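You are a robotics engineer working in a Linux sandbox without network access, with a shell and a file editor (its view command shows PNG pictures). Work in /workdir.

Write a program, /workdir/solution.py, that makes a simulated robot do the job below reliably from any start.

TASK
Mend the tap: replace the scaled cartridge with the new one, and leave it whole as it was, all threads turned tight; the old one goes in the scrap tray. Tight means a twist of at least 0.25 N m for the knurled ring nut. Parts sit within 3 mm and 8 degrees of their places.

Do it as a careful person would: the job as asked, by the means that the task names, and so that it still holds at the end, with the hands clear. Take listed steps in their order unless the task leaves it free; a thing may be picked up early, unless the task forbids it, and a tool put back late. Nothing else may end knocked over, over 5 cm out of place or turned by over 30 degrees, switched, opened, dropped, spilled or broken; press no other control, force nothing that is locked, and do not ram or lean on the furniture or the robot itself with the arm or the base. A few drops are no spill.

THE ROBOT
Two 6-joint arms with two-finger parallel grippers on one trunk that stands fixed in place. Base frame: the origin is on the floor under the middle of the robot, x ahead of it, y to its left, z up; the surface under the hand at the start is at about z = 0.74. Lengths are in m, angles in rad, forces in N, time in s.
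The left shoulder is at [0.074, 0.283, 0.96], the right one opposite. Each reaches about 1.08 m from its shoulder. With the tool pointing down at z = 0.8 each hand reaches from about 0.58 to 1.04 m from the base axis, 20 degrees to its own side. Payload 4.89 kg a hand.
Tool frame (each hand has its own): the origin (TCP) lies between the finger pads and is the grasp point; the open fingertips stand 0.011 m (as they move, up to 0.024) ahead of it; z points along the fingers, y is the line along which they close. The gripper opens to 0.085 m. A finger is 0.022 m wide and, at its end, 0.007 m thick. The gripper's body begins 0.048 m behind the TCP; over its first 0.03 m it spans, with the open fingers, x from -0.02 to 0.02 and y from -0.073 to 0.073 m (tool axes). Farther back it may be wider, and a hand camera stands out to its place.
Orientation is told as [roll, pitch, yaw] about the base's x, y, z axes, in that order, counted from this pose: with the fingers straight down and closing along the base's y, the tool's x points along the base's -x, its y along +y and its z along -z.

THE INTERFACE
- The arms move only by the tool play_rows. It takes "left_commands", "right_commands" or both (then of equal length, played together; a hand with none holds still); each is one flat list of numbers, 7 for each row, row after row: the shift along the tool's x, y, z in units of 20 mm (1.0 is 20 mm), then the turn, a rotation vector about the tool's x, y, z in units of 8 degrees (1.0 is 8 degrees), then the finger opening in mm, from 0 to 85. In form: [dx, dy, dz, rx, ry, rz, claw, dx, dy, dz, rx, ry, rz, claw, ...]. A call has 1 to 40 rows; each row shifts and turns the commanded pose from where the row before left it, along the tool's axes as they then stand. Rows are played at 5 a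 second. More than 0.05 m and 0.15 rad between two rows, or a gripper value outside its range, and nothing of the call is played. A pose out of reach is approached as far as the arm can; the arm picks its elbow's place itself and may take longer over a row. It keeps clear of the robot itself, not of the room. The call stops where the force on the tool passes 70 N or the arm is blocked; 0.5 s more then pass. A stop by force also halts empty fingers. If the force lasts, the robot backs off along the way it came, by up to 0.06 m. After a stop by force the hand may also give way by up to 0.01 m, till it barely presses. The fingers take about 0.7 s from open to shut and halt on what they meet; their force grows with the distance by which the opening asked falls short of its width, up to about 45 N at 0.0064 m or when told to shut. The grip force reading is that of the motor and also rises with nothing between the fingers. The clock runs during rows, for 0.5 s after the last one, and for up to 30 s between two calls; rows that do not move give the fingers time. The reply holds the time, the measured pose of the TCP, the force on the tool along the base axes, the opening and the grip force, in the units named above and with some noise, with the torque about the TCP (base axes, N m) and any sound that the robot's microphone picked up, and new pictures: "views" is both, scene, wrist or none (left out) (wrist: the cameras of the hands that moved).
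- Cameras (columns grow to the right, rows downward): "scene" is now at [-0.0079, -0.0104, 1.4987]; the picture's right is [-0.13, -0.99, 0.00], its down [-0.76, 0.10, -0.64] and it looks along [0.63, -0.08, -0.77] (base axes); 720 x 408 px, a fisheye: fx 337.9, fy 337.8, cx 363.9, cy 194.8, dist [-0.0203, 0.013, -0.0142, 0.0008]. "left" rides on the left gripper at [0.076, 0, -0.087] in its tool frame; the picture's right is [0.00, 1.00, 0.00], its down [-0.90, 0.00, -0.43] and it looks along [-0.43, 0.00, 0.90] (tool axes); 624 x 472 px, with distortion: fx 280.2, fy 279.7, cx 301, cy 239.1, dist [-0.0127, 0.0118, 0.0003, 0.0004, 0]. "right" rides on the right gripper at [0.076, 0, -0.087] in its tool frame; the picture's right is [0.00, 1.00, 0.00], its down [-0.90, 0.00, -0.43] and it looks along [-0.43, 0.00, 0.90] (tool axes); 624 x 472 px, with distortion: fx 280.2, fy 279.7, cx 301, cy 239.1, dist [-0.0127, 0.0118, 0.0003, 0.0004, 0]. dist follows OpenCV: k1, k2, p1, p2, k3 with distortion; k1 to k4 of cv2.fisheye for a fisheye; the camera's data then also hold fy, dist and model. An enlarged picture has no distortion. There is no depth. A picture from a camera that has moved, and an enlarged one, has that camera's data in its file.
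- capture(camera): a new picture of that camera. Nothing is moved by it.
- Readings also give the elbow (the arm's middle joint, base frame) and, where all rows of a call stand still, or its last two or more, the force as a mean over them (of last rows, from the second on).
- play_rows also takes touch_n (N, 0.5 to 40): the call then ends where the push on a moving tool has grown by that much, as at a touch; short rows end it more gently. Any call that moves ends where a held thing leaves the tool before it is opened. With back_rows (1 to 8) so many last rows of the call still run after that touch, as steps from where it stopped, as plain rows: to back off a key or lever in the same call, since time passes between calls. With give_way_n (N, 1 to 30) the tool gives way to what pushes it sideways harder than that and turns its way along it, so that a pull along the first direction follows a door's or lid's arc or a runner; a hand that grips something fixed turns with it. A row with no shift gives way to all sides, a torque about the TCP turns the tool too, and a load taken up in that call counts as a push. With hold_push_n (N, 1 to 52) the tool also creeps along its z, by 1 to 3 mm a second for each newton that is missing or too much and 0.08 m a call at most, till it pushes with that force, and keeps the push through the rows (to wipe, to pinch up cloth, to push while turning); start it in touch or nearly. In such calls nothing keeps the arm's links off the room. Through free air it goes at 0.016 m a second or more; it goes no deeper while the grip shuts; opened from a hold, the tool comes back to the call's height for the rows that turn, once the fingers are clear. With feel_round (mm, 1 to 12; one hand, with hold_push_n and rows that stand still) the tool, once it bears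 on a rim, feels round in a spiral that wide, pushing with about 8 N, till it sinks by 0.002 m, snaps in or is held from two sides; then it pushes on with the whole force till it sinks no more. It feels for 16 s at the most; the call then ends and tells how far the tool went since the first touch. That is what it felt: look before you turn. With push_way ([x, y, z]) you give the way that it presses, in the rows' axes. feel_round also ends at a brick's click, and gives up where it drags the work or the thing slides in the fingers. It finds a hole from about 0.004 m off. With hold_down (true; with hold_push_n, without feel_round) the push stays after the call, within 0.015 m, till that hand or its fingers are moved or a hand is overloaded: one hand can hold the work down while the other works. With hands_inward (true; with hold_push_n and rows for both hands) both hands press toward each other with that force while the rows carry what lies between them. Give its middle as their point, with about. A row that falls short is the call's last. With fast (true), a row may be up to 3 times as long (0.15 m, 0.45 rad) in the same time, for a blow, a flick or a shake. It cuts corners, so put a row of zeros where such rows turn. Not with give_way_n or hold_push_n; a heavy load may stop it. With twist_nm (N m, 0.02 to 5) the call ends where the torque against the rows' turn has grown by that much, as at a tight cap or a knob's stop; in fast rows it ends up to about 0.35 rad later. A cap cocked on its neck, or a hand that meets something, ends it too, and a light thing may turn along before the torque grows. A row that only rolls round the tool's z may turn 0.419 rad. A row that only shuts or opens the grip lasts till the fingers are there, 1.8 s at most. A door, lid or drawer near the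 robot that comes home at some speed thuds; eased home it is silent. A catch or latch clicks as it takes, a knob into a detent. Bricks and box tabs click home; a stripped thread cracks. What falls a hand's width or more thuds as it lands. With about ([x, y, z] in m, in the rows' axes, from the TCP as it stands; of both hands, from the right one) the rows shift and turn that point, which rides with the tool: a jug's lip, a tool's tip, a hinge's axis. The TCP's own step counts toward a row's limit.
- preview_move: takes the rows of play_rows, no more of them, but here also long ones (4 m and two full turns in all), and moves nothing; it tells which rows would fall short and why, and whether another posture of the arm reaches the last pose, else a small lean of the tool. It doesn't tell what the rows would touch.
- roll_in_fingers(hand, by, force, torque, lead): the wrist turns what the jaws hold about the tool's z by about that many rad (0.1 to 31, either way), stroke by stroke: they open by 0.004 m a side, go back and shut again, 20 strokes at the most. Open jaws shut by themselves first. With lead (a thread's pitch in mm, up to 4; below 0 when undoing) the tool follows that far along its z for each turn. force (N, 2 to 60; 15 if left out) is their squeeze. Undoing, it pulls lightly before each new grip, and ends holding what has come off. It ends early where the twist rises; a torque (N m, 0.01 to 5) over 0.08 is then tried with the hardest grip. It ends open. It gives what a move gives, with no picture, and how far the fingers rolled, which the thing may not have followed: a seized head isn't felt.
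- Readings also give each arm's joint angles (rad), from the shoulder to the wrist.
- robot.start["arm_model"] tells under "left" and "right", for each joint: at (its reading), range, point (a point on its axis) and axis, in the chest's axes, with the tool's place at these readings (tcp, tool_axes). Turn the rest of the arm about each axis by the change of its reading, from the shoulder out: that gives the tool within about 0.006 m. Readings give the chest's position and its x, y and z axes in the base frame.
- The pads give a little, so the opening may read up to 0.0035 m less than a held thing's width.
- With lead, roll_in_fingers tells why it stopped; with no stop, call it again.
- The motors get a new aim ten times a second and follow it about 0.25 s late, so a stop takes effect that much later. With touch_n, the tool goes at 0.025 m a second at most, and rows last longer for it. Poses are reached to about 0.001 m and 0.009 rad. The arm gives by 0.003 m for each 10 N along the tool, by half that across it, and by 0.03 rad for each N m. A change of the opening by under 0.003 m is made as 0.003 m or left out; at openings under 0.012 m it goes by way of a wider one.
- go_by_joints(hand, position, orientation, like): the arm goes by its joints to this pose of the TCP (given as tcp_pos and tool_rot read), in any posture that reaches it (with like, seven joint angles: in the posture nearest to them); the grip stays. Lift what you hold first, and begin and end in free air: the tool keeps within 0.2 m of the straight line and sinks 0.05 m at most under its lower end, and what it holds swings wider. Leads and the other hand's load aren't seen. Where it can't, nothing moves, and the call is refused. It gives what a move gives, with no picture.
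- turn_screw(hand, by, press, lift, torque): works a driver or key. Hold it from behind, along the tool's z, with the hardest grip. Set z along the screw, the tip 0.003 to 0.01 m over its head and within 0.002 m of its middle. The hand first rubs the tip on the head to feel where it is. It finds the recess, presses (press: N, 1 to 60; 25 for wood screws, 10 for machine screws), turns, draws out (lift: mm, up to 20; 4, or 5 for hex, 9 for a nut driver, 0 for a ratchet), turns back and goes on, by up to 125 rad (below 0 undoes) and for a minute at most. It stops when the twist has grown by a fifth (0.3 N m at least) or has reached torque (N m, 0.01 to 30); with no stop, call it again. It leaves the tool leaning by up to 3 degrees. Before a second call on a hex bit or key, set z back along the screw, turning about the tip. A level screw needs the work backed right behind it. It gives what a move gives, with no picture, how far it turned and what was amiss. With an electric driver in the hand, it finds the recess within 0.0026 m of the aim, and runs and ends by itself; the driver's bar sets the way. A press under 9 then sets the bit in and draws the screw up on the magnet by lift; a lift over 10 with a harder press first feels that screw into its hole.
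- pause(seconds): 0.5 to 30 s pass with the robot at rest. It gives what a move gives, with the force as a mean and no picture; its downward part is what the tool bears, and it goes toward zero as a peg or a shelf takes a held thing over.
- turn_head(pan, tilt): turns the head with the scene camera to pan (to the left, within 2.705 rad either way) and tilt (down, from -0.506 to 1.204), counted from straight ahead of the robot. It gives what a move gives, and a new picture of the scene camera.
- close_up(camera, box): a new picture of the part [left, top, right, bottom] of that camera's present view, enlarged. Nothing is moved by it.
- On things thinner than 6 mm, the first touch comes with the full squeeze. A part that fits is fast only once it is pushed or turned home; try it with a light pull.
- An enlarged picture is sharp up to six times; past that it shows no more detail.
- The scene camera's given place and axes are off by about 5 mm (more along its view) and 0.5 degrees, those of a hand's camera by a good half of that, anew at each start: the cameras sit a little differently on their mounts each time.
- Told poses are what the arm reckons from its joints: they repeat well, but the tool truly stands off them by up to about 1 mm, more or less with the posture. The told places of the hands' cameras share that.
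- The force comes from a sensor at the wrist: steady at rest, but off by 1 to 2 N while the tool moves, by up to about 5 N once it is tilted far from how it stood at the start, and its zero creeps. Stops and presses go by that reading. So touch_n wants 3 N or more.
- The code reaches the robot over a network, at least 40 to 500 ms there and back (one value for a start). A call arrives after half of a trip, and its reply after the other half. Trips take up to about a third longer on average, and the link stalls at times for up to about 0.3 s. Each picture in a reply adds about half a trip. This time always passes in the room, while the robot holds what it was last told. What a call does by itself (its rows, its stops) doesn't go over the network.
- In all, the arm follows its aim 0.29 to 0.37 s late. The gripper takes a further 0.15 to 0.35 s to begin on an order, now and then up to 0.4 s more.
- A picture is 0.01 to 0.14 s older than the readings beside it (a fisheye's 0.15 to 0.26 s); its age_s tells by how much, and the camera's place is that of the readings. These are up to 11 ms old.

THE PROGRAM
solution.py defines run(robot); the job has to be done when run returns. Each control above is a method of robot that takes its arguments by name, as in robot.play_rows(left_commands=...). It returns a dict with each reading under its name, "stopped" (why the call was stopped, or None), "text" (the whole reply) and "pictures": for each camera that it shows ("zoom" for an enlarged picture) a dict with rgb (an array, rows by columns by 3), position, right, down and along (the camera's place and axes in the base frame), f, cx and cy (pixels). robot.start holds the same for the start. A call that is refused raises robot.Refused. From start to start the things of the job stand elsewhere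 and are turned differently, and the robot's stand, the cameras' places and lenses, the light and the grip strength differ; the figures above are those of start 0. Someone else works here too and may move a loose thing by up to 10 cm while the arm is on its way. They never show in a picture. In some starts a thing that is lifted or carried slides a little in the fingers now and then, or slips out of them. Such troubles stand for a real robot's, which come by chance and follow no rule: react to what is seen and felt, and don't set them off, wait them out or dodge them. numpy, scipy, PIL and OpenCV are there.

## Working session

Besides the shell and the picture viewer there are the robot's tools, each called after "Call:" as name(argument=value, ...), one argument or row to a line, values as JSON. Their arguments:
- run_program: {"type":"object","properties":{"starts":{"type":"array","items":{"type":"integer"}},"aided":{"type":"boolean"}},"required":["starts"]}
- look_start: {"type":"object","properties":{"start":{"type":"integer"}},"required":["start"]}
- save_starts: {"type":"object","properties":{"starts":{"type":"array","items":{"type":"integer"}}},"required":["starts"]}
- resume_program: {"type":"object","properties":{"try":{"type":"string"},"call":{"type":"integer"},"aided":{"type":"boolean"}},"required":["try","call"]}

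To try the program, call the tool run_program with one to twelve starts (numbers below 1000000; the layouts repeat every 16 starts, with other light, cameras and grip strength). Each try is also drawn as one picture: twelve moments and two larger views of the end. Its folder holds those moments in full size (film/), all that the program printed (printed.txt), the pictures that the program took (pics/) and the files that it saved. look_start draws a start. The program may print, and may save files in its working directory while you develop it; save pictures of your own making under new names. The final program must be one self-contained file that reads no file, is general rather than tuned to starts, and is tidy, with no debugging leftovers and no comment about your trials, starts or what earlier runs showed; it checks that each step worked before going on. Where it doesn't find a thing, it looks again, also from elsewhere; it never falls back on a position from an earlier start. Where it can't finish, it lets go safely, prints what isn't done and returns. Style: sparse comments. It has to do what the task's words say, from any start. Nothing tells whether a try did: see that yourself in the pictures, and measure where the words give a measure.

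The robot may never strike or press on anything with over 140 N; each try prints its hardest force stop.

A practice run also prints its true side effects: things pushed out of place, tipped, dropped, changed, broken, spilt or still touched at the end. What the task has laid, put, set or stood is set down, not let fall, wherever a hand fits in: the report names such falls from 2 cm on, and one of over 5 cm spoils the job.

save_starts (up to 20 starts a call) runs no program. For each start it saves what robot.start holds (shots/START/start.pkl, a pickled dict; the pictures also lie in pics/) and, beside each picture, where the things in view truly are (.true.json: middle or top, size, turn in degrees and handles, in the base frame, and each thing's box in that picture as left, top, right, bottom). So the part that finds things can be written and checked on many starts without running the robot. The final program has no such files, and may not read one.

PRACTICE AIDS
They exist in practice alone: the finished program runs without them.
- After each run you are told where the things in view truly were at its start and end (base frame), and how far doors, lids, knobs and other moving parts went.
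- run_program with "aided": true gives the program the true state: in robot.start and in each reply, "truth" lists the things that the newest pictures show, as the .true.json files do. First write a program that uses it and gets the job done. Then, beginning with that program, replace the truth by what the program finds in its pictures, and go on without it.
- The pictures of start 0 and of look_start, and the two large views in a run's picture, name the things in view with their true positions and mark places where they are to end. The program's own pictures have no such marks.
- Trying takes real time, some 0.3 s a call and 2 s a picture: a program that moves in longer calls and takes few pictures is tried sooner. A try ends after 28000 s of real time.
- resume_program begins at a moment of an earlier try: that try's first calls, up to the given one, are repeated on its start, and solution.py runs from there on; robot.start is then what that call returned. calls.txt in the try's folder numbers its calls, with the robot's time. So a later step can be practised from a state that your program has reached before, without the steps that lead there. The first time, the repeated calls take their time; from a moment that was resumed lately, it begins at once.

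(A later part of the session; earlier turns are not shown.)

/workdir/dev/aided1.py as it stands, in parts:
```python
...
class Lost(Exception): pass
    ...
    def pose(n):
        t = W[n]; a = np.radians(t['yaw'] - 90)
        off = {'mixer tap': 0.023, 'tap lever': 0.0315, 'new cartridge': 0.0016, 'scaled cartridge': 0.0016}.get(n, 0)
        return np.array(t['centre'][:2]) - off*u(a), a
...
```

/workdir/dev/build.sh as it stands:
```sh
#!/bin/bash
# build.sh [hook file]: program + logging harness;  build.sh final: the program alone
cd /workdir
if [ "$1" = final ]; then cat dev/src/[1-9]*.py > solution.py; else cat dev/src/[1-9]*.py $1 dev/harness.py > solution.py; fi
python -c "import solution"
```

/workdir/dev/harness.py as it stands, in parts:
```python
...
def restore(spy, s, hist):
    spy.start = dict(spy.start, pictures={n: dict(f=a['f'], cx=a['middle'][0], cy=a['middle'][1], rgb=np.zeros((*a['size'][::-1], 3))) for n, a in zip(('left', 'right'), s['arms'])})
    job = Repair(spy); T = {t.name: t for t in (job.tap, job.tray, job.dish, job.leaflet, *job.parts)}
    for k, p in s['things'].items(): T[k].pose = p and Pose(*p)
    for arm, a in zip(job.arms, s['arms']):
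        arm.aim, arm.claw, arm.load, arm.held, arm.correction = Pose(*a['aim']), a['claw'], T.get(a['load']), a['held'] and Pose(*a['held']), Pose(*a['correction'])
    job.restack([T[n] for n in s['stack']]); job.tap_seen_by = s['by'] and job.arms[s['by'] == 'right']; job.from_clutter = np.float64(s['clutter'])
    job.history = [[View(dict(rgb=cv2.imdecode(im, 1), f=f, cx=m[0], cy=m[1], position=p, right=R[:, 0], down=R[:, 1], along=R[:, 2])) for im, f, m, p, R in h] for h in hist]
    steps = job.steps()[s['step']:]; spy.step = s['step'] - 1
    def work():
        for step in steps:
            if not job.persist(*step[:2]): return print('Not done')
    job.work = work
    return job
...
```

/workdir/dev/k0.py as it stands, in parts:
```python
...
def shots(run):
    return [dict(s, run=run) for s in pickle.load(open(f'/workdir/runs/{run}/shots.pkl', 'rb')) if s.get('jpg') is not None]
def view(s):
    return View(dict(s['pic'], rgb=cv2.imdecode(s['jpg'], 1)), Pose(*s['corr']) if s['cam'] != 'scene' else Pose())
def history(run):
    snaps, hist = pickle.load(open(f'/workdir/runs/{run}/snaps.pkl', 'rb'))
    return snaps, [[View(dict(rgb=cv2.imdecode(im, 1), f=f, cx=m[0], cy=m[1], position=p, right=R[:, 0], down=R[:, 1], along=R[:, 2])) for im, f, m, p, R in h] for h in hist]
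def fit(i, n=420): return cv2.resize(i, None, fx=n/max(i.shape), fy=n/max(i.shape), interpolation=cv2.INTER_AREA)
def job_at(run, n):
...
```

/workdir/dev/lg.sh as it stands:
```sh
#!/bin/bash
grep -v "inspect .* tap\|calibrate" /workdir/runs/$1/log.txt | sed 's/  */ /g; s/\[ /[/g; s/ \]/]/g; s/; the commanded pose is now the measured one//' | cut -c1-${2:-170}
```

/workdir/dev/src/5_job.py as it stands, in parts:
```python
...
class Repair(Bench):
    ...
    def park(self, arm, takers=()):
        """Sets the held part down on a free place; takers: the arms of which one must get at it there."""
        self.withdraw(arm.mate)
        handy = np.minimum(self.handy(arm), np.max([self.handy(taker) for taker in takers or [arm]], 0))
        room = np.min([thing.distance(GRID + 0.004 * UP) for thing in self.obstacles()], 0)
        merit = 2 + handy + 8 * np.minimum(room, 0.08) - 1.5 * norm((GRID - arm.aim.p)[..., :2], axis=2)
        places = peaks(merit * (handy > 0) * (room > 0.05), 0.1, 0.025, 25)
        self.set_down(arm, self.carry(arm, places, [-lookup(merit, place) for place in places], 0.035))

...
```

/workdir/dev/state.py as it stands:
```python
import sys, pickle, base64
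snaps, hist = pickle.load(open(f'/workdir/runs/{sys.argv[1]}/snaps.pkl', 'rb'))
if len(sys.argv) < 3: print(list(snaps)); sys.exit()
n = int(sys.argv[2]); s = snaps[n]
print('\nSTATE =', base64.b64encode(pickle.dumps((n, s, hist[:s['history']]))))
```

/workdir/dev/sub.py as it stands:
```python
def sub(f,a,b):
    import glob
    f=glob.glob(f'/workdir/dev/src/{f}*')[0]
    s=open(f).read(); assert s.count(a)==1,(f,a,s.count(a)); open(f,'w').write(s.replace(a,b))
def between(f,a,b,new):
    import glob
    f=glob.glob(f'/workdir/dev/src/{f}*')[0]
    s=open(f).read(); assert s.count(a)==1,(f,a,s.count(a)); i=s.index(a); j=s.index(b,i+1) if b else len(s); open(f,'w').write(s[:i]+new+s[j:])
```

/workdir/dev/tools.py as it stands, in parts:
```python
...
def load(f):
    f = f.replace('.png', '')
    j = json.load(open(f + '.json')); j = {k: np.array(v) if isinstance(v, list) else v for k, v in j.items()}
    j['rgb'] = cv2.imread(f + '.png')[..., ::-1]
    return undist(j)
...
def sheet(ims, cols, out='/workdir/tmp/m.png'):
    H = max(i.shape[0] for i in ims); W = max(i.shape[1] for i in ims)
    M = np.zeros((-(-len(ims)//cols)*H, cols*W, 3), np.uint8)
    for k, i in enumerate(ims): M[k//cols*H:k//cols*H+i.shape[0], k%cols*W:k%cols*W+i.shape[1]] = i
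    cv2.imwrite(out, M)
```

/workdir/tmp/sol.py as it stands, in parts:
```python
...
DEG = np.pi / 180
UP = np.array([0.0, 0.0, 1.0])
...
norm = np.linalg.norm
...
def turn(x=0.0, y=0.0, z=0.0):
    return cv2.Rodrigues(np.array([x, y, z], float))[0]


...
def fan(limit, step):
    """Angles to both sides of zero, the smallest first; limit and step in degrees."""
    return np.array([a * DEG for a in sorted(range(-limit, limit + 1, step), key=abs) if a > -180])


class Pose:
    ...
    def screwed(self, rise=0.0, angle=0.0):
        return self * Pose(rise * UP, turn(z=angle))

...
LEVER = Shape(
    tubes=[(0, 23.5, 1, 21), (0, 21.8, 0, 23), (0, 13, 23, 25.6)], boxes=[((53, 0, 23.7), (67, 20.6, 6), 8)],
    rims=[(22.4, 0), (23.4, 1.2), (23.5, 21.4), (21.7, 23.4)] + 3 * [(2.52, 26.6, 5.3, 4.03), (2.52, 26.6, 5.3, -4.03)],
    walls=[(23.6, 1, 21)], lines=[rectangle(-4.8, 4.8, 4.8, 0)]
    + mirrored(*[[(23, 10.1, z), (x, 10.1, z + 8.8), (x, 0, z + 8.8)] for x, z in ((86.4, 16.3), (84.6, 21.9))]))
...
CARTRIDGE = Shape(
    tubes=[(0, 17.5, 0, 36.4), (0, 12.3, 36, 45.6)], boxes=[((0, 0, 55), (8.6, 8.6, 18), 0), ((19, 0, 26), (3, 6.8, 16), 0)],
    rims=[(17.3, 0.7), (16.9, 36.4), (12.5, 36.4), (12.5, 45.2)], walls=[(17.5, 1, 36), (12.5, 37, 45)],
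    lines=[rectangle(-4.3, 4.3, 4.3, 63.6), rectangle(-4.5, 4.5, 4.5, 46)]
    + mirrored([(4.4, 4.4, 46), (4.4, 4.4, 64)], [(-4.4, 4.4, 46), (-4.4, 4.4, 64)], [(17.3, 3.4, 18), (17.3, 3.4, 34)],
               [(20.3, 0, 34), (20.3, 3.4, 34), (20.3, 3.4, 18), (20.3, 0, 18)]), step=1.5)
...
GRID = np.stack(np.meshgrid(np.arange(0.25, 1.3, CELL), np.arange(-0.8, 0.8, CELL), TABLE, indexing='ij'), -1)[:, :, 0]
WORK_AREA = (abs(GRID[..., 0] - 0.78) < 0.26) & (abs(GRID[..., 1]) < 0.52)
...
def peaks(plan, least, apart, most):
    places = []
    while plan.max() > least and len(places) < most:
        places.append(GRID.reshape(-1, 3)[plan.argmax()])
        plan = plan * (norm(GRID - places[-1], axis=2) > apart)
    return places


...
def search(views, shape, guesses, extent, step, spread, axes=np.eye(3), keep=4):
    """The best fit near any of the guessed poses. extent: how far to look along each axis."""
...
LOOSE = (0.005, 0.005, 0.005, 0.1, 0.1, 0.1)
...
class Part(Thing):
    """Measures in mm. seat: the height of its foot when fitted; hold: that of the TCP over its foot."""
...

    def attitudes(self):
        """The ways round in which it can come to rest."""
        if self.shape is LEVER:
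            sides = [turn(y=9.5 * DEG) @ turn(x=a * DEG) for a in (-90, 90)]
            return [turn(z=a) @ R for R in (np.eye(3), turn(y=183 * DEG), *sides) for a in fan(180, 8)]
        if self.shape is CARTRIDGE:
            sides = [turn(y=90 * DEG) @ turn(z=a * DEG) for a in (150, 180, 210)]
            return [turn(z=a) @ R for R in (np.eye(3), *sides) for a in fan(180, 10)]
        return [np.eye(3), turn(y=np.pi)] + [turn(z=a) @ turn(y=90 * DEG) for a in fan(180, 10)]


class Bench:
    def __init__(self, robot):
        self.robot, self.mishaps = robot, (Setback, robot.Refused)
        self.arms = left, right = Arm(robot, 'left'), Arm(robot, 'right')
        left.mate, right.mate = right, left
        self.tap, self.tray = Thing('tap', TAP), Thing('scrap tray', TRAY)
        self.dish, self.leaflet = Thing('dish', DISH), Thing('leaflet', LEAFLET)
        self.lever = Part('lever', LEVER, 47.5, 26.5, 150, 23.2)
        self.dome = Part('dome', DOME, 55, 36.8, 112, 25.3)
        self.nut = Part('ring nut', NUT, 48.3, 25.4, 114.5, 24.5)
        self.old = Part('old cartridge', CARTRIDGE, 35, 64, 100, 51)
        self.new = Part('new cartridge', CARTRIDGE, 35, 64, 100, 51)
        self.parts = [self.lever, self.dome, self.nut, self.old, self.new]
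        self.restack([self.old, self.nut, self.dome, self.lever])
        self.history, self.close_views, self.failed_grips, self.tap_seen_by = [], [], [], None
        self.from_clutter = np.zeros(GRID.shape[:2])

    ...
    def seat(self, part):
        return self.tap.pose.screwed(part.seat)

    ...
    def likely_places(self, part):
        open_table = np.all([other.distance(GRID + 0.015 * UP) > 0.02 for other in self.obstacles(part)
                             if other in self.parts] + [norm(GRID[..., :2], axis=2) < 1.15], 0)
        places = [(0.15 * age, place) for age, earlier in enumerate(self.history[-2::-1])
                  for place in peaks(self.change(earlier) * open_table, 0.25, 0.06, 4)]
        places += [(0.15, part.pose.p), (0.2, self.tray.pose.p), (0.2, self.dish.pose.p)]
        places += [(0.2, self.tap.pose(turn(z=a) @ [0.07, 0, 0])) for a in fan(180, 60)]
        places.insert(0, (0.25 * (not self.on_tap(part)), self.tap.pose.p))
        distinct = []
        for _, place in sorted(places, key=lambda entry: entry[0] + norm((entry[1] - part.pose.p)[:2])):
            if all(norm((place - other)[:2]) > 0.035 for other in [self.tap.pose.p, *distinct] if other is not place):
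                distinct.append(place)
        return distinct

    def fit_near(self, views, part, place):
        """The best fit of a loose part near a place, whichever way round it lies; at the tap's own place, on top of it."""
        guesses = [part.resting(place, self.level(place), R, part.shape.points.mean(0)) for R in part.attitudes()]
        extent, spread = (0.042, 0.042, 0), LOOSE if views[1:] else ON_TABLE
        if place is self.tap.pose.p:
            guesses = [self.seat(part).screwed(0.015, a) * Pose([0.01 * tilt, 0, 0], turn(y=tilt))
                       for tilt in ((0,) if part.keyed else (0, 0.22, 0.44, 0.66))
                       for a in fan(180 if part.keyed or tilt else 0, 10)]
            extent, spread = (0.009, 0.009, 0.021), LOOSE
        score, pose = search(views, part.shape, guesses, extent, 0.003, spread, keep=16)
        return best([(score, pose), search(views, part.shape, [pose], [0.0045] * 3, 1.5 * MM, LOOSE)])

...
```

```bash
cd /workdir && PYTHONPATH=dev python - <<'EOF'
from sub import *
sub(5, "places = peaks(merit * (handy > 0) * (room > 0.05), 0.1, 0.025, 25)", "places = peaks(merit * WORK_AREA * (handy > 0) * (room > 0.05), 0.1, 0.025, 25)")
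sub(4, """                             if other in self.parts] + [norm(GRID[..., :2], axis=2) < 1.15], 0)""",
 """                             if other in self.parts] + [GRID[..., 0] > 0.45, norm(GRID[..., :2], axis=2) < 1.15], 0)""")
sub(4, "self.new = Part('new cartridge', CARTRIDGE, 35, 64, 100, 51)", "self.new = Part('new cartridge', CARTRIDGE, 35, 64, 100, 47.5)")
sub(4, "self.old = Part('old cartridge', CARTRIDGE, 35, 64, 100, 51)", "self.old = Part('old cartridge', CARTRIDGE, 35, 64, 100, 50)")
between(4, "            guesses = [self.seat(part).screwed(0.015, a) * Pose([0.01", "        score, pose = search(views, part.shape, guesses, extent, 0.003", """            guesses, extent, spread = [self.seat(part) * perch for perch in part.perches()], (0.012, 0.012, 0.021), LOOSE
""")
sub(4, """    def attitudes(self):""", """    def perches(self):
        \"\"\"The ways in which it can get caught on the tap, counted from its seat.\"\"\"
        tilts = np.arange(0, 1 if self.shape is LEVER else 91, 13) * DEG
        return [Pose(self.middle + 0.015 * UP, turn(z=a)) * Pose([0.018 * np.sin(tilt), 0, 0], turn(y=tilt)) * Pose(-self.middle)
                for tilt in tilts for a in fan(180 if self.keyed or tilt else 0, 10)]

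    def attitudes(self):""")
EOF
python dev/k10.py; cat > dev/k12.py <<'EOF'
import sys; sys.path.insert(0,'dev')
from k0 import *
import time
np.set_printoptions(precision=3,suppress=True,linewidth=200)
run='037_start48'
for n in (364,479,595):
    snaps,_=pickle.load(open(f'runs/{run}/snaps.pkl','rb')); k=min(x for x in snaps if x>n)
    job=job_at(run,k); sh=[s for s in shots(run) if n-7<s['n']<=n and 'look_for' in s['ctx']][-3:]
    V=[view(s) for s in sh]; print([s['n'] for s in sh], sh[-1]['truth']['new cartridge'])
    for m in range(1,len(V)+1):
        t=time.time(); sc,p=job.fit_near(V[:m],job.new,job.tap.pose.p); print(m,round(sc,2),p.p,p(.032*UP),round(p.tilt/DEG),round(time.time()-t,1))
job=job_at(run,253)
pl=np.uint8(np.clip(job.from_clutter/.06,0,1)*255)[::-1,::-1]
sheet([fit(V[0].rgb),fit(np.dstack([pl]*3)),fit(job.history[-1][0].rgb),fit(job.history[-1][1].rgb)])
EOF
python dev/k12.py; grep -n "def sheet" -A8 dev/tools.py
```

```text
[114, 117, 120] {'name': 'chrome dome', 'centre': [0.721, 0.011, 0.888], 'size': [0.055, 0.055, 0.037], 'yaw': 82.0, 'tilt': 40, 'foot_top_z': [0.856, 0.921], 'n': 120}
1 0.55 [ 0.719 -0.002  0.876] [0.72 0.01 0.89] 40 1.0
2 0.49 [ 0.719 -0.001  0.875] [0.72  0.011 0.889] 40 1.8
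3 0.43 [ 0.72  -0.001  0.875] [0.721 0.011 0.889] 40 2.6
left [0.721 0.015 0.894] 39.84031065876991 1.2074182697257333e-06 0.02 1.1993103e-06
[147, 149, 152] {'name': 'chrome dome', 'centre': [0.879, 0.133, 0.889], 'size': [0.055, 0.055, 0.037], 'yaw': 36.0, 'tilt': 38, 'foot_top_z': [0.853, 0.926], 'n': 152}
1 0.4 [0.866 0.13  0.876] [0.878 0.132 0.891] 39 0.9
2 0.43 [0.867 0.13  0.876] [0.878 0.132 0.89 ] 39 1.6
3 0.42 [0.867 0.13  0.876] [0.878 0.132 0.89 ] 39 2.7
left [0.885 0.133 0.898] 25.44557625991953 45.00000000000001 0.02 0.00017673556
[364] {'name': 'new cartridge', 'centre': [0.758, 0.067, 0.883], 'size': [0.035, 0.038, 0.064], 'yaw': 127.0, 'tilt': 69, 'foot_top_z': [0.85, 0.917], 'n': 364}
1 0.51 [0.787 0.065 0.871] [0.757 0.066 0.883] 68 1.2
[476, 479] {'name': 'new cartridge', 'centre': [0.759, 0.061, 0.883], 'size': [0.035, 0.038, 0.064], 'yaw': 129.0, 'tilt': 72, 'foot_top_z': [0.849, 0.918], 'n': 479}
1 0.49 [0.787 0.07  0.872] [0.759 0.06  0.882] 71 1.1
2 0.4 [0.787 0.07  0.871] [0.759 0.06  0.882] 71 1.9
[595] {'name': 'new cartridge', 'centre': [0.759, 0.061, 0.883], 'size': [0.035, 0.038, 0.064], 'yaw': 129.0, 'tilt': 72, 'foot_top_z': [0.849, 0.918], 'n': 595}
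1 0.48 [0.787 0.07  0.872] [0.759 0.06  0.882] 71 1.0
32:def sheet(ims, cols, out='/workdir/tmp/m.png'):
33-    H = max(i.shape[0] for i in ims); W = max(i.shape[1] for i in ims)
34-    M = np.zeros((-(-len(ims)//cols)*H, cols*W, 3), np.uint8)
35-    for k, i in enumerate(ims): M[k//cols*H:k//cols*H+i.shape[0], k%cols*W:k%cols*W+i.shape[1]] = i
36-    cv2.imwrite(out, M)Traceback (most recent call last):
  File "/workdir/dev/k12.py", line 14, in <module>
    sheet([fit(V[0].rgb),fit(np.dstack([pl]*3)),fit(job.history[-1][0].rgb),fit(job.history[-1][1].rgb)])
    ~~~~~^^^^^^^^^^^^^^^^^^^^^^^^^^^^^^^^^^^^^^^^^^^^^^^^^^^^^^^^^^^^^^^^^^^^^^^^^^^^^^^^^^^^^^^^^^^^^^^^
TypeError: sheet() missing 1 required positional argument: 'cols'
```

View /workdir/tmp/m.png

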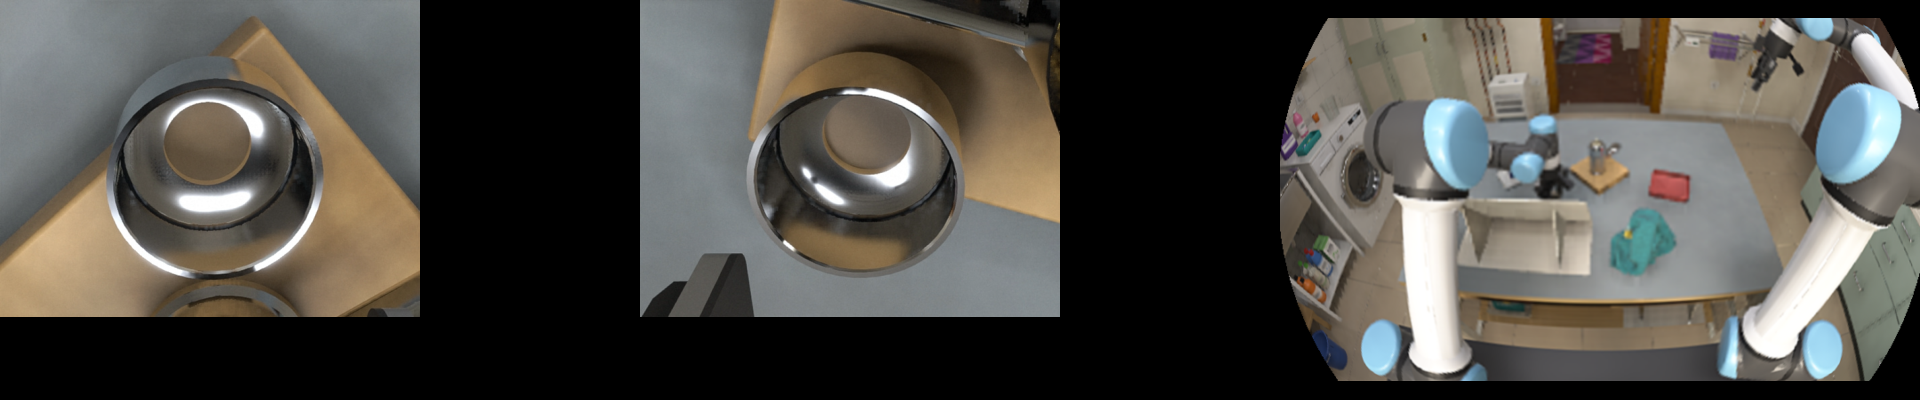

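```bash
cd /workdir && sed -i 's/fit(job.history\[-1\]\[1\].rgb)\])/fit(job.history[-1][1].rgb)],4)/; s/for n in (364,479,595)/for n in (364,)/' dev/k12.py && python dev/k12.py >/dev/null
```

```text
(no output)
```

View /workdir/tmp/m.png

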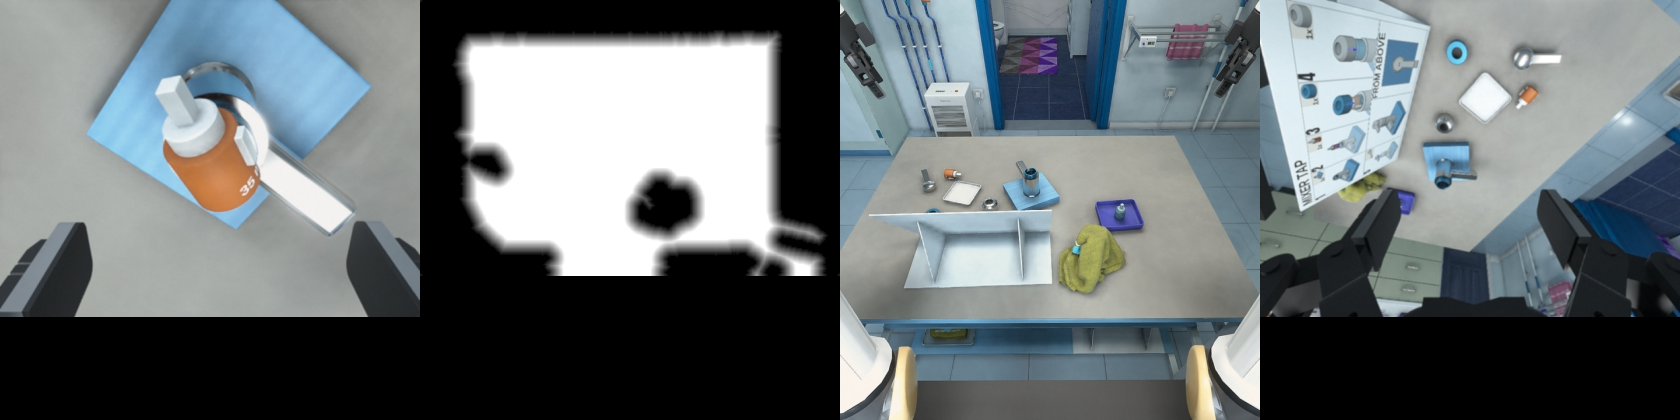

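```bash
cd /workdir && sed -i "s/steps = job.steps()\[s\['step'\]:\];/steps = job.steps()[s['step']:][:globals().get('STEPS', 9)];/" dev/harness.py && for s in 63 64 67 68 69 70 71 72; do echo $s $(python dev/state.py 036_start$s | cut -c1-80); done; python dev/state.py 037_start48 | cut -c1-200
cat > dev/res.sh <<'EOF'
#!/bin/bash
cd /workdir; python dev/state.py $1 $2 > tmp/hook.py; echo -e "STEPS = ${3:-1}\nMOST = 4" >> tmp/hook.py; dev/build.sh tmp/hook.py
EOF
chmod +x dev/res.sh; dev/res.sh 036_start67 50
```

```text
63 [0, 9, 34, 49, 67, 85, 102, 120]
64 [0, 9, 35, 62, 79, 96, 113, 130]
67 [0, 8, 34, 50, 59, 67, 79, 100, 110, 117, 137, 147]
68 [0, 9, 35, 52, 77, 102, 146, 149, 192, 194, 227, 260, 263, 295, 298]
69 [0, 9, 36, 53, 61, 84, 110, 136, 158, 174, 189, 244, 247, 287, 290]
70 [0, 9, 35, 52, 69, 85, 103, 121]
71 [0, 8, 36, 53, 63, 66, 116, 135, 153, 169]
72 [0, 8, 33, 49, 58, 66, 78, 86, 98, 106, 118, 127, 139, 148]
[0, 10, 34, 54, 76, 96, 137, 157, 192, 208, 225, 234, 253, 259, 307, 325, 346, 353, 464, 583, 721, 828, 931, 1015]
```

Call:
resume_program(
  try="036_start67",
  call=50,
  aided=true,
)

```text
start 67: the program ran to its end; ended at 187 s after 56 calls; force stops 0; side effects: none; picture: runs/038_start67/film.png
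truly, at the start (base frame, m): mixer tap middle [0.7, 0.125, 0.802], turned 69.0 degrees; new cartridge middle [0.657, 0.359, 0.776], turned 70.0 degrees; chrome dome middle [0.679, 0.133, 0.871], turned 69.0 degrees; tap lever middle [0.708, 0.122, 0.906], turned 69.0 degrees; tap scrap top [0.692, -0.179, 0.744], turned 75.0 degrees; scrap tray middle [0.692, -0.179, 0.754], turned 75.0 degrees; leaflet middle [0.406, 0.329, 0.873], turned 87.0 degrees; small teal t-shirt middle [0.397, -0.071, 0.777], its own corners (two of the hem, then the upper outer ends) [[0.327, -0.072, 0.742], [0.382, -0.073, 0.741], [0.424, -0.165, 0.741], [0.337, 0.01, 0.745]], the middle of its top edge [0.488, -0.078, 0.741], 20% lying open
truly, at the end (base frame, m): mixer tap middle [0.7, 0.125, 0.802], turned 69.0 degrees; new cartridge middle [0.657, 0.359, 0.776], turned 70.0 degrees; chrome dome middle [0.679, 0.133, 0.871], turned 69.0 degrees; tap lever middle [0.659, -0.032, 0.756], turned 68.0 degrees; scaled cartridge middle [0.68, 0.133, 0.872], turned 69.0 degrees; tap scrap top [0.692, -0.179, 0.744], turned 75.0 degrees
```

```bash
cd /workdir && dev/lg.sh $(ls runs | tail -1) 210
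```

```text
[50 0s] choose_grip lever left [726.8 349.7 772.9] yaw -8 tilt 0 0.02 
[56 104s] inspect left lever 0.40 est [724.6 349.7 765.2] tilt 88 true [0.745, 0.379, 0.759] 82.0 90 
[56 104s] choose_grip lever left [726.5 349.4 773.2] yaw -8 tilt 0 0.02 
[60 113s] == hand_over left
[61 113s] check_load left 0.37 seen [-1.5 0.1 -8.2] [63.5 74.7 60.7] held [-1.8 -0.1 -8.6] [63.5 74.7 60.7] est [725.1 349.8 832.] tilt 92 true [0.745, 0.379, 0.826] 82.0 90 
[66 123s] check_load left 0.36 seen [-2.8 0.5 -7.5] [63.4 73.9 60.8] held [-1.8 -0.1 -8.6] [63.5 74.7 60.7] est [582.8 42. 1170.] tilt 90 true [0.593, 0.009, 1.162] -38.0 88 
[75 139s] hand_over left right 
[78 145s] check_load right 0.35 seen [-0.3 -0.7 -32.5] [5.9 0.1 -179.1] held [0.1 -0.3 -32.5] [5.9 0.1 -179.1] err [-0.3 -0. 5.1] yaw -1.1 tilt 3.7/4 
[81 151s] lower right -0.1 at [627.7 -19.6 772.3] 
[84 154s] glance right lever 0.39 err [-0.3 0.1 -0.1] yaw -0.9 tilt 0.2/0 off [-0.5 -0.2 0.] 
[84 154s] choose_grip lever right [630. -20. 763.2] yaw -22 tilt 0 0.02 
[89 162s] inspect right lever 0.40 err [0. -0.1 -0.2] yaw -0.7 tilt 0.9/0 
[89 162s] choose_grip lever right [629.7 -20.4 763.2] yaw -22 tilt 0 0.02 
[95 173s] check_load right 0.44 seen [-0.6 -0.5 -22.8] [-0. -0.2 0.2] held [0. 0. -23.2] [0. 0. 0.] err [-0.1 -0.1 0.2] yaw -0.2 tilt 0.2/0 
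[97 177s] lower right 0.4 at [629.9 -20.3 763.6] 
[100 180s] glance right lever 0.38 err [0. -0.3 -0.] yaw -0.3 tilt 0.1/0 off [-0.1 -0.4 -0.] 
[106 186s] END cpu 7 MB 290
```

```bash
cd /workdir && dev/res.sh 036_start72 49
```

```text
(no output)
```

Call:
resume_program(
  try="036_start72",
  call=49,
  aided=true,
)

```text
start 72: the program ran to its end; ended at 226 s after 73 calls; force stops 0; side effects: none; picture: runs/039_start72/film.png
truly, at the start (base frame, m): mixer tap middle [0.764, 0.146, 0.802], turned 61.0 degrees; new cartridge middle [0.769, 0.372, 0.776], turned 77.0 degrees; chrome dome middle [0.744, 0.157, 0.871], turned 61.0 degrees; tap lever middle [0.771, 0.142, 0.906], turned 61.0 degrees; tap scrap top [0.715, -0.088, 0.744], turned 81.0 degrees; small teal t-shirt middle [0.497, -0.071, 0.777], its own corners (two of the hem, then the upper outer ends) [[0.427, -0.072, 0.742], [0.481, -0.073, 0.741], [0.524, -0.166, 0.741], [0.437, 0.01, 0.745]], the middle of its top edge [0.588, -0.078, 0.741], 20% lying open; leaflet middle [0.503, 0.291, 0.873], turned 94.0 degrees; scrap tray middle [0.715, -0.088, 0.754], turned 81.0 degrees
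truly, at the end (base frame, m): mixer tap middle [0.764, 0.146, 0.802], turned 61.0 degrees; new cartridge middle [0.769, 0.372, 0.776], turned 77.0 degrees; chrome dome middle [0.744, 0.157, 0.871], turned 61.0 degrees; tap lever middle [0.719, -0.251, 0.756], turned 61.0 degrees; scaled cartridge middle [0.745, 0.157, 0.872], turned 61.0 degrees; tap scrap top [0.715, -0.088, 0.744], turned 81.0 degrees; leaflet middle [0.503, 0.291, 0.873], turned 94.0 degrees
```

```bash
cd /workdir && dev/res.sh 036_start63 49
```

```text
(no output)
```

Call:
resume_program(
  try="036_start63",
  call=49,
  aided=true,
)

```text
start 63: the program ran to its end; ended at 190 s after 55 calls; force stops 0; side effects: none; picture: runs/040_start63/film.png
truly, at the start (base frame, m): mixer tap middle [0.848, 0.04, 0.802], turned 104.0 degrees; new cartridge middle [0.8, 0.237, 0.776], turned 100.0 degrees; chrome dome middle [0.826, 0.035, 0.871], turned 104.0 degrees; tap lever middle [0.856, 0.042, 0.906], turned 104.0 degrees; tap scrap top [0.929, -0.165, 0.744], turned 124.0 degrees; leaflet middle [0.528, 0.211, 0.873], turned 79.0 degrees; small teal t-shirt middle [0.547, -0.171, 0.777], its own corners (two of the hem, then the upper outer ends) [[0.477, -0.172, 0.742], [0.531, -0.173, 0.741], [0.574, -0.266, 0.741], [0.487, -0.09, 0.745]], the middle of its top edge [0.638, -0.178, 0.741], 20% lying open
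truly, at the end (base frame, m): mixer tap middle [0.848, 0.04, 0.802], turned 104.0 degrees; new cartridge middle [0.8, 0.237, 0.776], turned 100.0 degrees; chrome dome middle [0.826, 0.035, 0.871], turned 104.0 degrees; tap lever middle [0.702, -0.008, 0.756], turned 44.0 degrees; scaled cartridge middle [0.827, 0.035, 0.872], turned 104.0 degrees; tap scrap top [0.929, -0.165, 0.744], turned 124.0 degrees
```

```bash
cd /workdir && dev/res.sh 036_start64 62
```

```text
(no output)
```

Call:
resume_program(
  try="036_start64",
  call=62,
  aided=true,
)

```text
start 64: the program ran to its end; ended at 242 s after 56 calls; force stops 0; side effects: none; picture: runs/041_start64/film.png
truly, at the start (base frame, m): mixer tap middle [0.794, 0.075, 0.802], turned 116.0 degrees; new cartridge middle [0.794, 0.323, 0.776], turned 74.0 degrees; chrome dome middle [0.773, 0.065, 0.871], turned 116.0 degrees; tap lever middle [0.802, 0.079, 0.906], turned 116.0 degrees; tap scrap top [0.671, -0.234, 0.744], turned 95.0 degrees; small teal t-shirt middle [0.497, -0.121, 0.777], its own corners (two of the hem, then the upper outer ends) [[0.427, -0.122, 0.742], [0.481, -0.123, 0.741], [0.524, -0.216, 0.741], [0.437, -0.04, 0.745]], the middle of its top edge [0.588, -0.128, 0.741], 20% lying open; leaflet middle [0.511, 0.208, 0.873], turned 92.0 degrees; scrap tray middle [0.671, -0.234, 0.754], turned 95.0 degrees; white spares dish middle [0.793, 0.323, 0.746], turned 74.0 degrees
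truly, at the end (base frame, m): mixer tap middle [0.794, 0.075, 0.802], turned 116.0 degrees; new cartridge middle [0.794, 0.323, 0.776], turned 74.0 degrees; chrome dome middle [0.773, 0.065, 0.871], turned 116.0 degrees; tap lever middle [0.815, -0.096, 0.756], turned 115.0 degrees; scaled cartridge middle [0.775, 0.065, 0.872], turned 116.0 degrees; tap scrap top [0.671, -0.234, 0.744], turned 95.0 degrees
```

```bash
cd /workdir && dev/res.sh 036_start70 52
```

```text
(no output)
```

Call:
resume_program(
  try="036_start70",
  call=52,
  aided=true,
)

```text
start 70: the program ran to its end; ended at 173 s after 39 calls; force stops 0; side effects: none; picture: runs/042_start70/film.png
truly, at the start (base frame, m): mixer tap middle [0.698, -0.011, 0.802], turned 118.0 degrees; new cartridge middle [0.661, 0.223, 0.776], turned 72.0 degrees; chrome dome middle [0.678, -0.022, 0.871], turned 118.0 degrees; tap lever middle [0.706, -0.007, 0.906], turned 118.0 degrees; tap scrap top [0.615, -0.251, 0.744], turned 127.0 degrees; scrap tray middle [0.615, -0.251, 0.754], turned 127.0 degrees; leaflet middle [0.357, 0.107, 0.873], turned 99.0 degrees; small teal t-shirt middle [0.397, -0.221, 0.777], its own corners (two of the hem, then the upper outer ends) [[0.327, -0.222, 0.742], [0.382, -0.223, 0.741], [0.424, -0.315, 0.741], [0.337, -0.14, 0.745]], the middle of its top edge [0.488, -0.228, 0.741], 20% lying open; white spares dish middle [0.66, 0.224, 0.746], turned 72.0 degrees
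truly, at the end (base frame, m): mixer tap middle [0.698, -0.011, 0.802], turned 118.0 degrees; new cartridge middle [0.661, 0.223, 0.776], turned 72.0 degrees; chrome dome middle [0.678, -0.022, 0.871], turned 118.0 degrees; tap lever middle [0.763, -0.17, 0.756], turned 117.0 degrees; scaled cartridge middle [0.679, -0.021, 0.872], turned 118.0 degrees; tap scrap top [0.613, -0.253, 0.744], turned 128.0 degrees
```

```bash
cd /workdir && dev/res.sh 036_start71 53
```

```text
(no output)
```

Call:
resume_program(
  try="036_start71",
  call=53,
  aided=true,
)

```text
start 71: the program ran to its end; ended at 256 s after 58 calls; force stops 0; side effects: none; picture: runs/043_start71/film.png
truly, at the start (base frame, m): mixer tap middle [0.839, 0.009, 0.802], turned 80.0 degrees; new cartridge middle [0.803, 0.233, 0.776], turned 61.0 degrees; chrome dome middle [0.816, 0.013, 0.871], turned 80.0 degrees; tap lever middle [0.847, 0.007, 0.906], turned 80.0 degrees; tap scrap top [0.754, -0.22, 0.744], turned 80.0 degrees; leaflet middle [0.547, 0.311, 0.873], turned 91.0 degrees; small teal t-shirt middle [0.547, -0.121, 0.777], its own corners (two of the hem, then the upper outer ends) [[0.477, -0.122, 0.742], [0.531, -0.123, 0.741], [0.574, -0.216, 0.741], [0.487, -0.04, 0.745]], the middle of its top edge [0.638, -0.128, 0.741], 20% lying open
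truly, at the end (base frame, m): mixer tap middle [0.839, 0.009, 0.802], turned 80.0 degrees; new cartridge middle [0.803, 0.233, 0.776], turned 61.0 degrees; chrome dome middle [0.816, 0.013, 0.871], turned 80.0 degrees; tap lever middle [0.681, -0.009, 0.756], turned 20.0 degrees; scaled cartridge middle [0.817, 0.012, 0.872], turned 80.0 degrees; tap scrap top [0.754, -0.22, 0.744], turned 80.0 degrees; leaflet middle [0.542, 0.316, 0.873], turned 90.0 degrees
Setback: the lever slipped out of the fingers
```

```bash
cd /workdir && dev/res.sh 036_start68 146
```

```text
(no output)
```

Call:
resume_program(
  try="036_start68",
  call=146,
  aided=true,
)

```text
start 68: the program ran to its end; ended at 669 s after 177 calls; force stops 1, the hardest at 99 N; side effects: none; picture: runs/044_start68/film.png
truly, at the start (base frame, m): mixer tap middle [0.742, -0.009, 0.802], turned 80.0 degrees; new cartridge middle [0.842, 0.184, 0.776], turned 121.0 degrees; chrome dome middle [0.72, -0.005, 0.871], turned 80.0 degrees; tap lever middle [0.751, -0.011, 0.906], turned 80.0 degrees; tap scrap top [0.79, -0.235, 0.744], turned 128.0 degrees; small teal t-shirt middle [0.497, -0.121, 0.777], its own corners (two of the hem, then the upper outer ends) [[0.427, -0.122, 0.742], [0.481, -0.123, 0.741], [0.524, -0.216, 0.741], [0.437, -0.04, 0.745]], the middle of its top edge [0.588, -0.128, 0.741], 20% lying open; leaflet middle [0.502, 0.308, 0.873], turned 86.0 degrees; scrap tray middle [0.79, -0.235, 0.754], turned 128.0 degrees
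truly, at the end (base frame, m): mixer tap middle [0.742, -0.009, 0.802], turned 80.0 degrees; new cartridge middle [0.842, 0.184, 0.776], turned 121.0 degrees; knurled ring nut middle [0.72, -0.005, 0.867], turned 75.0 degrees; chrome dome middle [0.751, 0.295, 0.759], turned 84.0 degrees; tap lever middle [0.722, 0.16, 0.756], turned 80.0 degrees; scaled cartridge middle [0.721, -0.006, 0.872], turned 80.0 degrees; tap scrap top [0.79, -0.235, 0.744], turned 128.0 degrees; leaflet middle [0.502, 0.308, 0.873], turned 86.0 degrees
Setback: the dome is not where it was last seen
Setback: the right arm was stopped: stopped in row 2 (right hand): the force on the tool passed its limit at 99 N (the readings are from after the stop); the commanded pose is now the measured one
```

```bash
cd /workdir && for r in $(ls runs | tail -6); do echo "-- $r"; dev/lg.sh $r 150 | grep -v "glance\|likely\|inspect" | head -24; done
```

```text
-- 039_start72
[49 0s] choose_grip lever left [788.5 331. 778.] yaw 89 tilt 0 0.02 
[53 107s] choose_grip lever left [788.7 331.6 778.2] yaw 89 tilt 0 0.02 
[61 121s] check_load left 0.34 seen [-2.4 13.1 -0.9] [94.6 8.3 -8.9] held [-2.3 13.6 -0.9] [94.6 8.3 -8.9] est [861.9 267.9 806.2] tilt 95 true [0.879
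[63 126s] lower left 6.0 at [875.1 272.6 772.3] 
[66 128s] choose_grip lever left [863.8 270.2 773.1] yaw -1 tilt 0 0.02 
[70 136s] choose_grip lever left [863.8 276.5 774.4] yaw -1 tilt 0 0.02 
[75 146s] == hand_over left
[76 146s] check_load left 0.37 seen [-2.1 0.6 -9.3] [63. 74.9 60.5] held [-2. 0. -8.] [61.8 74.2 61.4] est [862.2 277.2 832.9] tilt 90 true [0.878, 0.
[81 157s] check_load left 0.40 seen [-1.8 0.3 -8.9] [62.9 74.4 60.1] held [-2. 0. -8.] [61.8 74.2 61.4] est [581.7 41.3 1169.6] tilt 90 true [0.592, 0
[90 177s] hand_over left right 
[93 183s] check_load right 0.51 seen [-0.9 0.2 -30.1] [-1.3 0. -178.5] held [0. 0. -31.] [-0. -0. -180.] err [-1.1 -1.4 -0.2] yaw -1.9 tilt 0.1/0 
[96 188s] lower right -0.2 at [689.6 -234.4 770.8] 
[99 191s] choose_grip lever right [690. -235. 763.2] yaw -30 tilt 0 0.02 
[105 200s] choose_grip lever right [688.9 -234. 763.2] yaw -28 tilt 0 0.02 
[111 211s] check_load right 0.55 seen [-0.1 0.3 -23.5] [-0. 0.2 0.1] held [0. 0. -23.2] [0. 0. 0.] err [-1.2 0.3 -0.2] yaw -0.5 tilt 0.3/0 
[113 216s] lower right 0.0 at [689.9 -235.3 763.2] 
[122 225s] END cpu 9 MB 283
-- 040_start63
[49 0s] choose_grip lever right [743.4 -39.8 771.9] yaw 108 tilt 18 0.02 
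[55 106s] choose_grip lever right [744.8 -39.9 769.2] yaw 109 tilt 2 0.008 
[59 114s] == hand_over right
[60 114s] check_load right 0.34 seen [45.2 -0.2 -0.2] [0.4 -179.3 -0.] held [45. 0. -0.5] [-0. 180. -0.] est [730.5 2.8 835.] tilt 179 true [0.741, -0
[65 125s] check_load right 0.33 seen [47.7 0.2 -2.1] [-0.2 179.9 0.] held [47.6 -0.1 -1.9] [-0.2 179.9 0.] est [544.5 38.4 1211.2] tilt 90 true [0.566
[74 142s] hand_over right left 
[77 148s] check_load left 0.50 seen [1.1 -0.2 -31.1] [0.1 2.5 -0.2] held [0. 0. -31.] [0. 0. 0.] err [-2.4 2.6 3.6] yaw -0.3 tilt 0.0/2 
[79 152s] lower left 1.2 at [680.3 20.2 772.2] 
[82 156s] choose_grip lever left [680. 20. 763.2] yaw -46 tilt 0 0.02 
[87 166s] choose_grip lever left [682.3 18.1 763.2] yaw -46 tilt 0 0.02 
[93 176s] check_load left 0.47 seen [-0.9 -0. -22.] [0. 1.1 -0.5] held [0. 0. -23.2] [0. 0. 0.] err [0.1 0.5 -0.4] yaw -0.3 tilt 0.2/0 
[95 181s] lower left -0.7 at [680.4 15.5 762.5] 
[104 190s] END cpu 7 MB 284
-- 041_start64
[62 0s] choose_grip lever left [631. 362.2 770.5] yaw 85 tilt 3 0.02 
[67 140s] choose_grip lever left [631.2 362.8 770.1] yaw 85 tilt 3 0.02 
[72 150s] == hand_over left
[73 150s] check_load left 0.50 seen [-47.2 0.1 -1.6] [179.8 -0.3 7.8] held [-46.5 0. -0.] [179.8 -0.3 7.8] est [626.7 315.9 833.8] tilt 173 true [0.62
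[78 160s] check_load left 0.50 seen [-45.6 0.2 -0.6] [179.7 -0.6 7.1] held [-46.5 0. -0.] [179.8 -0.3 7.8] est [581.5 41.7 1169.2] tilt 90 true [0.567
[87 181s] hand_over left right 
[90 191s] check_load right 0.43 seen [-0.9 1. -27.5] [1.8 -0. -178.8] held [-0.8 0.1 -27.2] [1.8 -0. -178.8] err [-0.6 -0.1 4.8] yaw 0.1 tilt 1.6/3 
[92 196s] lower right 1.1 at [783.6 -110.7 768.3] 
[95 199s] choose_grip lever right [785. -110. 763.2] yaw 26 tilt 0 0.02 
[100 214s] choose_grip lever right [784.6 -110.8 763.2] yaw 26 tilt 0 0.02 
[107 227s] check_load right 0.48 seen [-0.3 0.4 -22.5] [-0.1 1.8 -1.] held [0. 0. -23.2] [0. 0. 0.] err [-0.7 -0.2 -0.2] yaw 0.9 tilt 0.3/0 
[109 232s] lower right -0.1 at [785.7 -110. 763.1] 
[118 241s] END cpu 7 MB 282
-- 042_start70
[52 0s] choose_grip lever right [700.9 -210.4 764.1] yaw -53 tilt 3 0.02 
[57 110s] choose_grip lever right [701.2 -210.2 765.2] yaw -51 tilt 0 0.02 
[63 124s] check_load right 0.48 seen [-43.3 -0. -25.7] [-0.1 -3.7 -0.1] held [-43.2 -0.1 -25.8] [-0.1 -3.7 -0.1] err [0.6 0. -1.9] yaw 0.7 tilt 3.6/0 
[65 129s] lower right 1.4 at [774.7 -164.1 764.4] 
[68 132s] choose_grip lever right [735. -185. 763.2] yaw 28 tilt 0 0.02 
[73 144s] choose_grip lever right [733.6 -185.7 763.2] yaw 29 tilt 0 0.02 
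[80 157s] check_load right 0.45 seen [-0.5 0.1 -23.2] [0.1 0.2 0.2] held [0. 0. -23.2] [0. 0. 0.] err [-1. 0. 0.4] yaw 1.0 tilt 0.2/0 
[82 162s] lower right 1.0 at [735. -185. 764.2] 
[91 172s] END cpu 6 MB 272
-- 043_start71
[53 0s] choose_grip lever left [717.2 105.4 766.8] yaw -42 tilt 3 0.02 
[59 127s] choose_grip lever left [717. 105.2 766.9] yaw -41 tilt 3 0.02 
[64 139s] == hand_over left
[65 139s] check_load left 0.48 seen [-1. -0.1 0.9] [-0.2 179.7 -0.4] held [0. 0. 1.5] [0. -180. 0.] est [716.6 105. 835.] tilt 177 true [0.692, 0.127,
[66 146s] ! {'stopped': 'stopped in row 22 (left hand): the held thing left the tool', 'heard': 'thud'}
[66 146s] PRINT Setback: the lever slipped out of the fingers
[75 159s] == seek lever
[83 188s] look_for lever [605. 0.] 0.30 (0.30) err [-0. -0.2 -0.5] yaw -0.0 tilt 1.0/0 
[83 188s] choose_grip lever right [620.7 33.6 763.1] yaw -113 tilt 1 0.02 
[92 213s] choose_grip lever right [620.5 34. 763.2] yaw -114 tilt 0 0.02 
[100 236s] check_load right 0.49 seen [-0.3 0.6 -22.8] [-1.4 -0.2 -179.7] held [0. 0. -23.2] [-0. -0. -180.] err [0.3 0.6 0.] yaw -0.5 tilt 0.2/0 
[102 242s] lower right 1.0 at [670.3 19.8 764.2] 
[111 253s] END cpu 13 MB 293
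-- 044_start68
[146 0s] choose_grip dome right [822.8 -194.6 782.7] yaw -142 tilt 15 0.02 
[149 304s] PRINT Setback: the dome is not where it was last seen
[157 312s] == seek dome
[164 332s] look_for dome [831. -189.] 0.09 (0.16) est [811.5 -166.1 763.4] tilt 92 true [0.721, 0.011, 0.888] 82.0 40 
[173 353s] look_for dome [750. -170.] 0.14 (0.23) est [825.3 -181. 771.2] tilt 89 true [0.721, 0.011, 0.888] 82.0 40 
[181 373s] look_for dome [792. -238.] 0.00 (0.15) est [761.9 -294.4 760.6] tilt 86 true [0.721, 0.011, 0.888] 82.0 40 
[188 391s] look_for dome [855. -5.] 0.14 (0.23) est [740.7 -18.1 800.4] tilt 88 true [0.721, 0.011, 0.888] 82.0 40 
[194 402s] look_for dome [743. -72.] 0.11 (0.18) est [713.2 -31.8 795.9] tilt 89 true [0.721, 0.011, 0.888] 82.0 40 
[199 416s] ! {'stopped': 'stopped in row 2 (right hand): the force on the tool passed its limit at 99 N (the readings are from after the stop)'}
[199 416s] PRINT Setback: the right arm was stopped: stopped in row 2 (right hand): the force on the tool passed its limit at 99 N (the readings are f
[208 427s] == seek dome
[216 447s] look_for dome [735. -170.] 0.16 (0.26) est [824.9 -181.1 771.6] tilt 89 true [0.724, 0.01, 0.888] 77.0 40 
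[224 467s] look_for dome [831. -189.] 0.10 (0.17) est [812.7 -167.3 763.] tilt 92 true [0.724, 0.01, 0.888] 77.0 40 
[230 478s] look_for dome [835. 5.] 0.00 (0.09) est [822.4 -49. 770.1] tilt 90 true [0.724, 0.01, 0.888] 77.0 40 
[240 500s] look_for dome [792. -238.] 0.09 (0.16) est [760.9 -292.9 762.7] tilt 86 true [0.724, 0.01, 0.888] 77.0 40 
[245 509s] look_for dome [743. -72.] 0.09 (0.15) est [772.6 -18. 786.] tilt 87 true [0.724, 0.01, 0.888] 77.0 40 
[249 520s] look_for dome [788. -18.] 0.00 (0.11) est [777. 0.6 793.1] tilt 88 true [0.724, 0.01, 0.888] 77.0 40 
[258 539s] look_for dome [735. 200.] 0.00 (0.11) est [712. 177.6 758.9] tilt 86 true [0.724, 0.01, 0.888] 77.0 40 
[263 548s] look_for dome [674. -59.] 0.11 (0.26) est [727.7 -32.4 794.8] tilt 91 true [0.724, 0.01, 0.888] 77.0 40 
[272 567s] look_for dome [765. 48.] 0.00 (0.10) est [780. -7.9 794.7] tilt 94 true [0.724, 0.01, 0.888] 77.0 40 
[284 594s] look_for dome [719. -6.] 0.43 (0.43) est [721.1 -0.9 874.3] tilt 40 true [0.724, 0.01, 0.888] 77.0 40 
[284 594s] choose_grip dome left [725.6 14.6 893.8] yaw -19 tilt 40 0.02 
[293 617s] choose_grip dome left [725.1 13.8 896.1] yaw -19 tilt 40 0.02 
[302 636s] press right z 0.7955 F 16.0
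```

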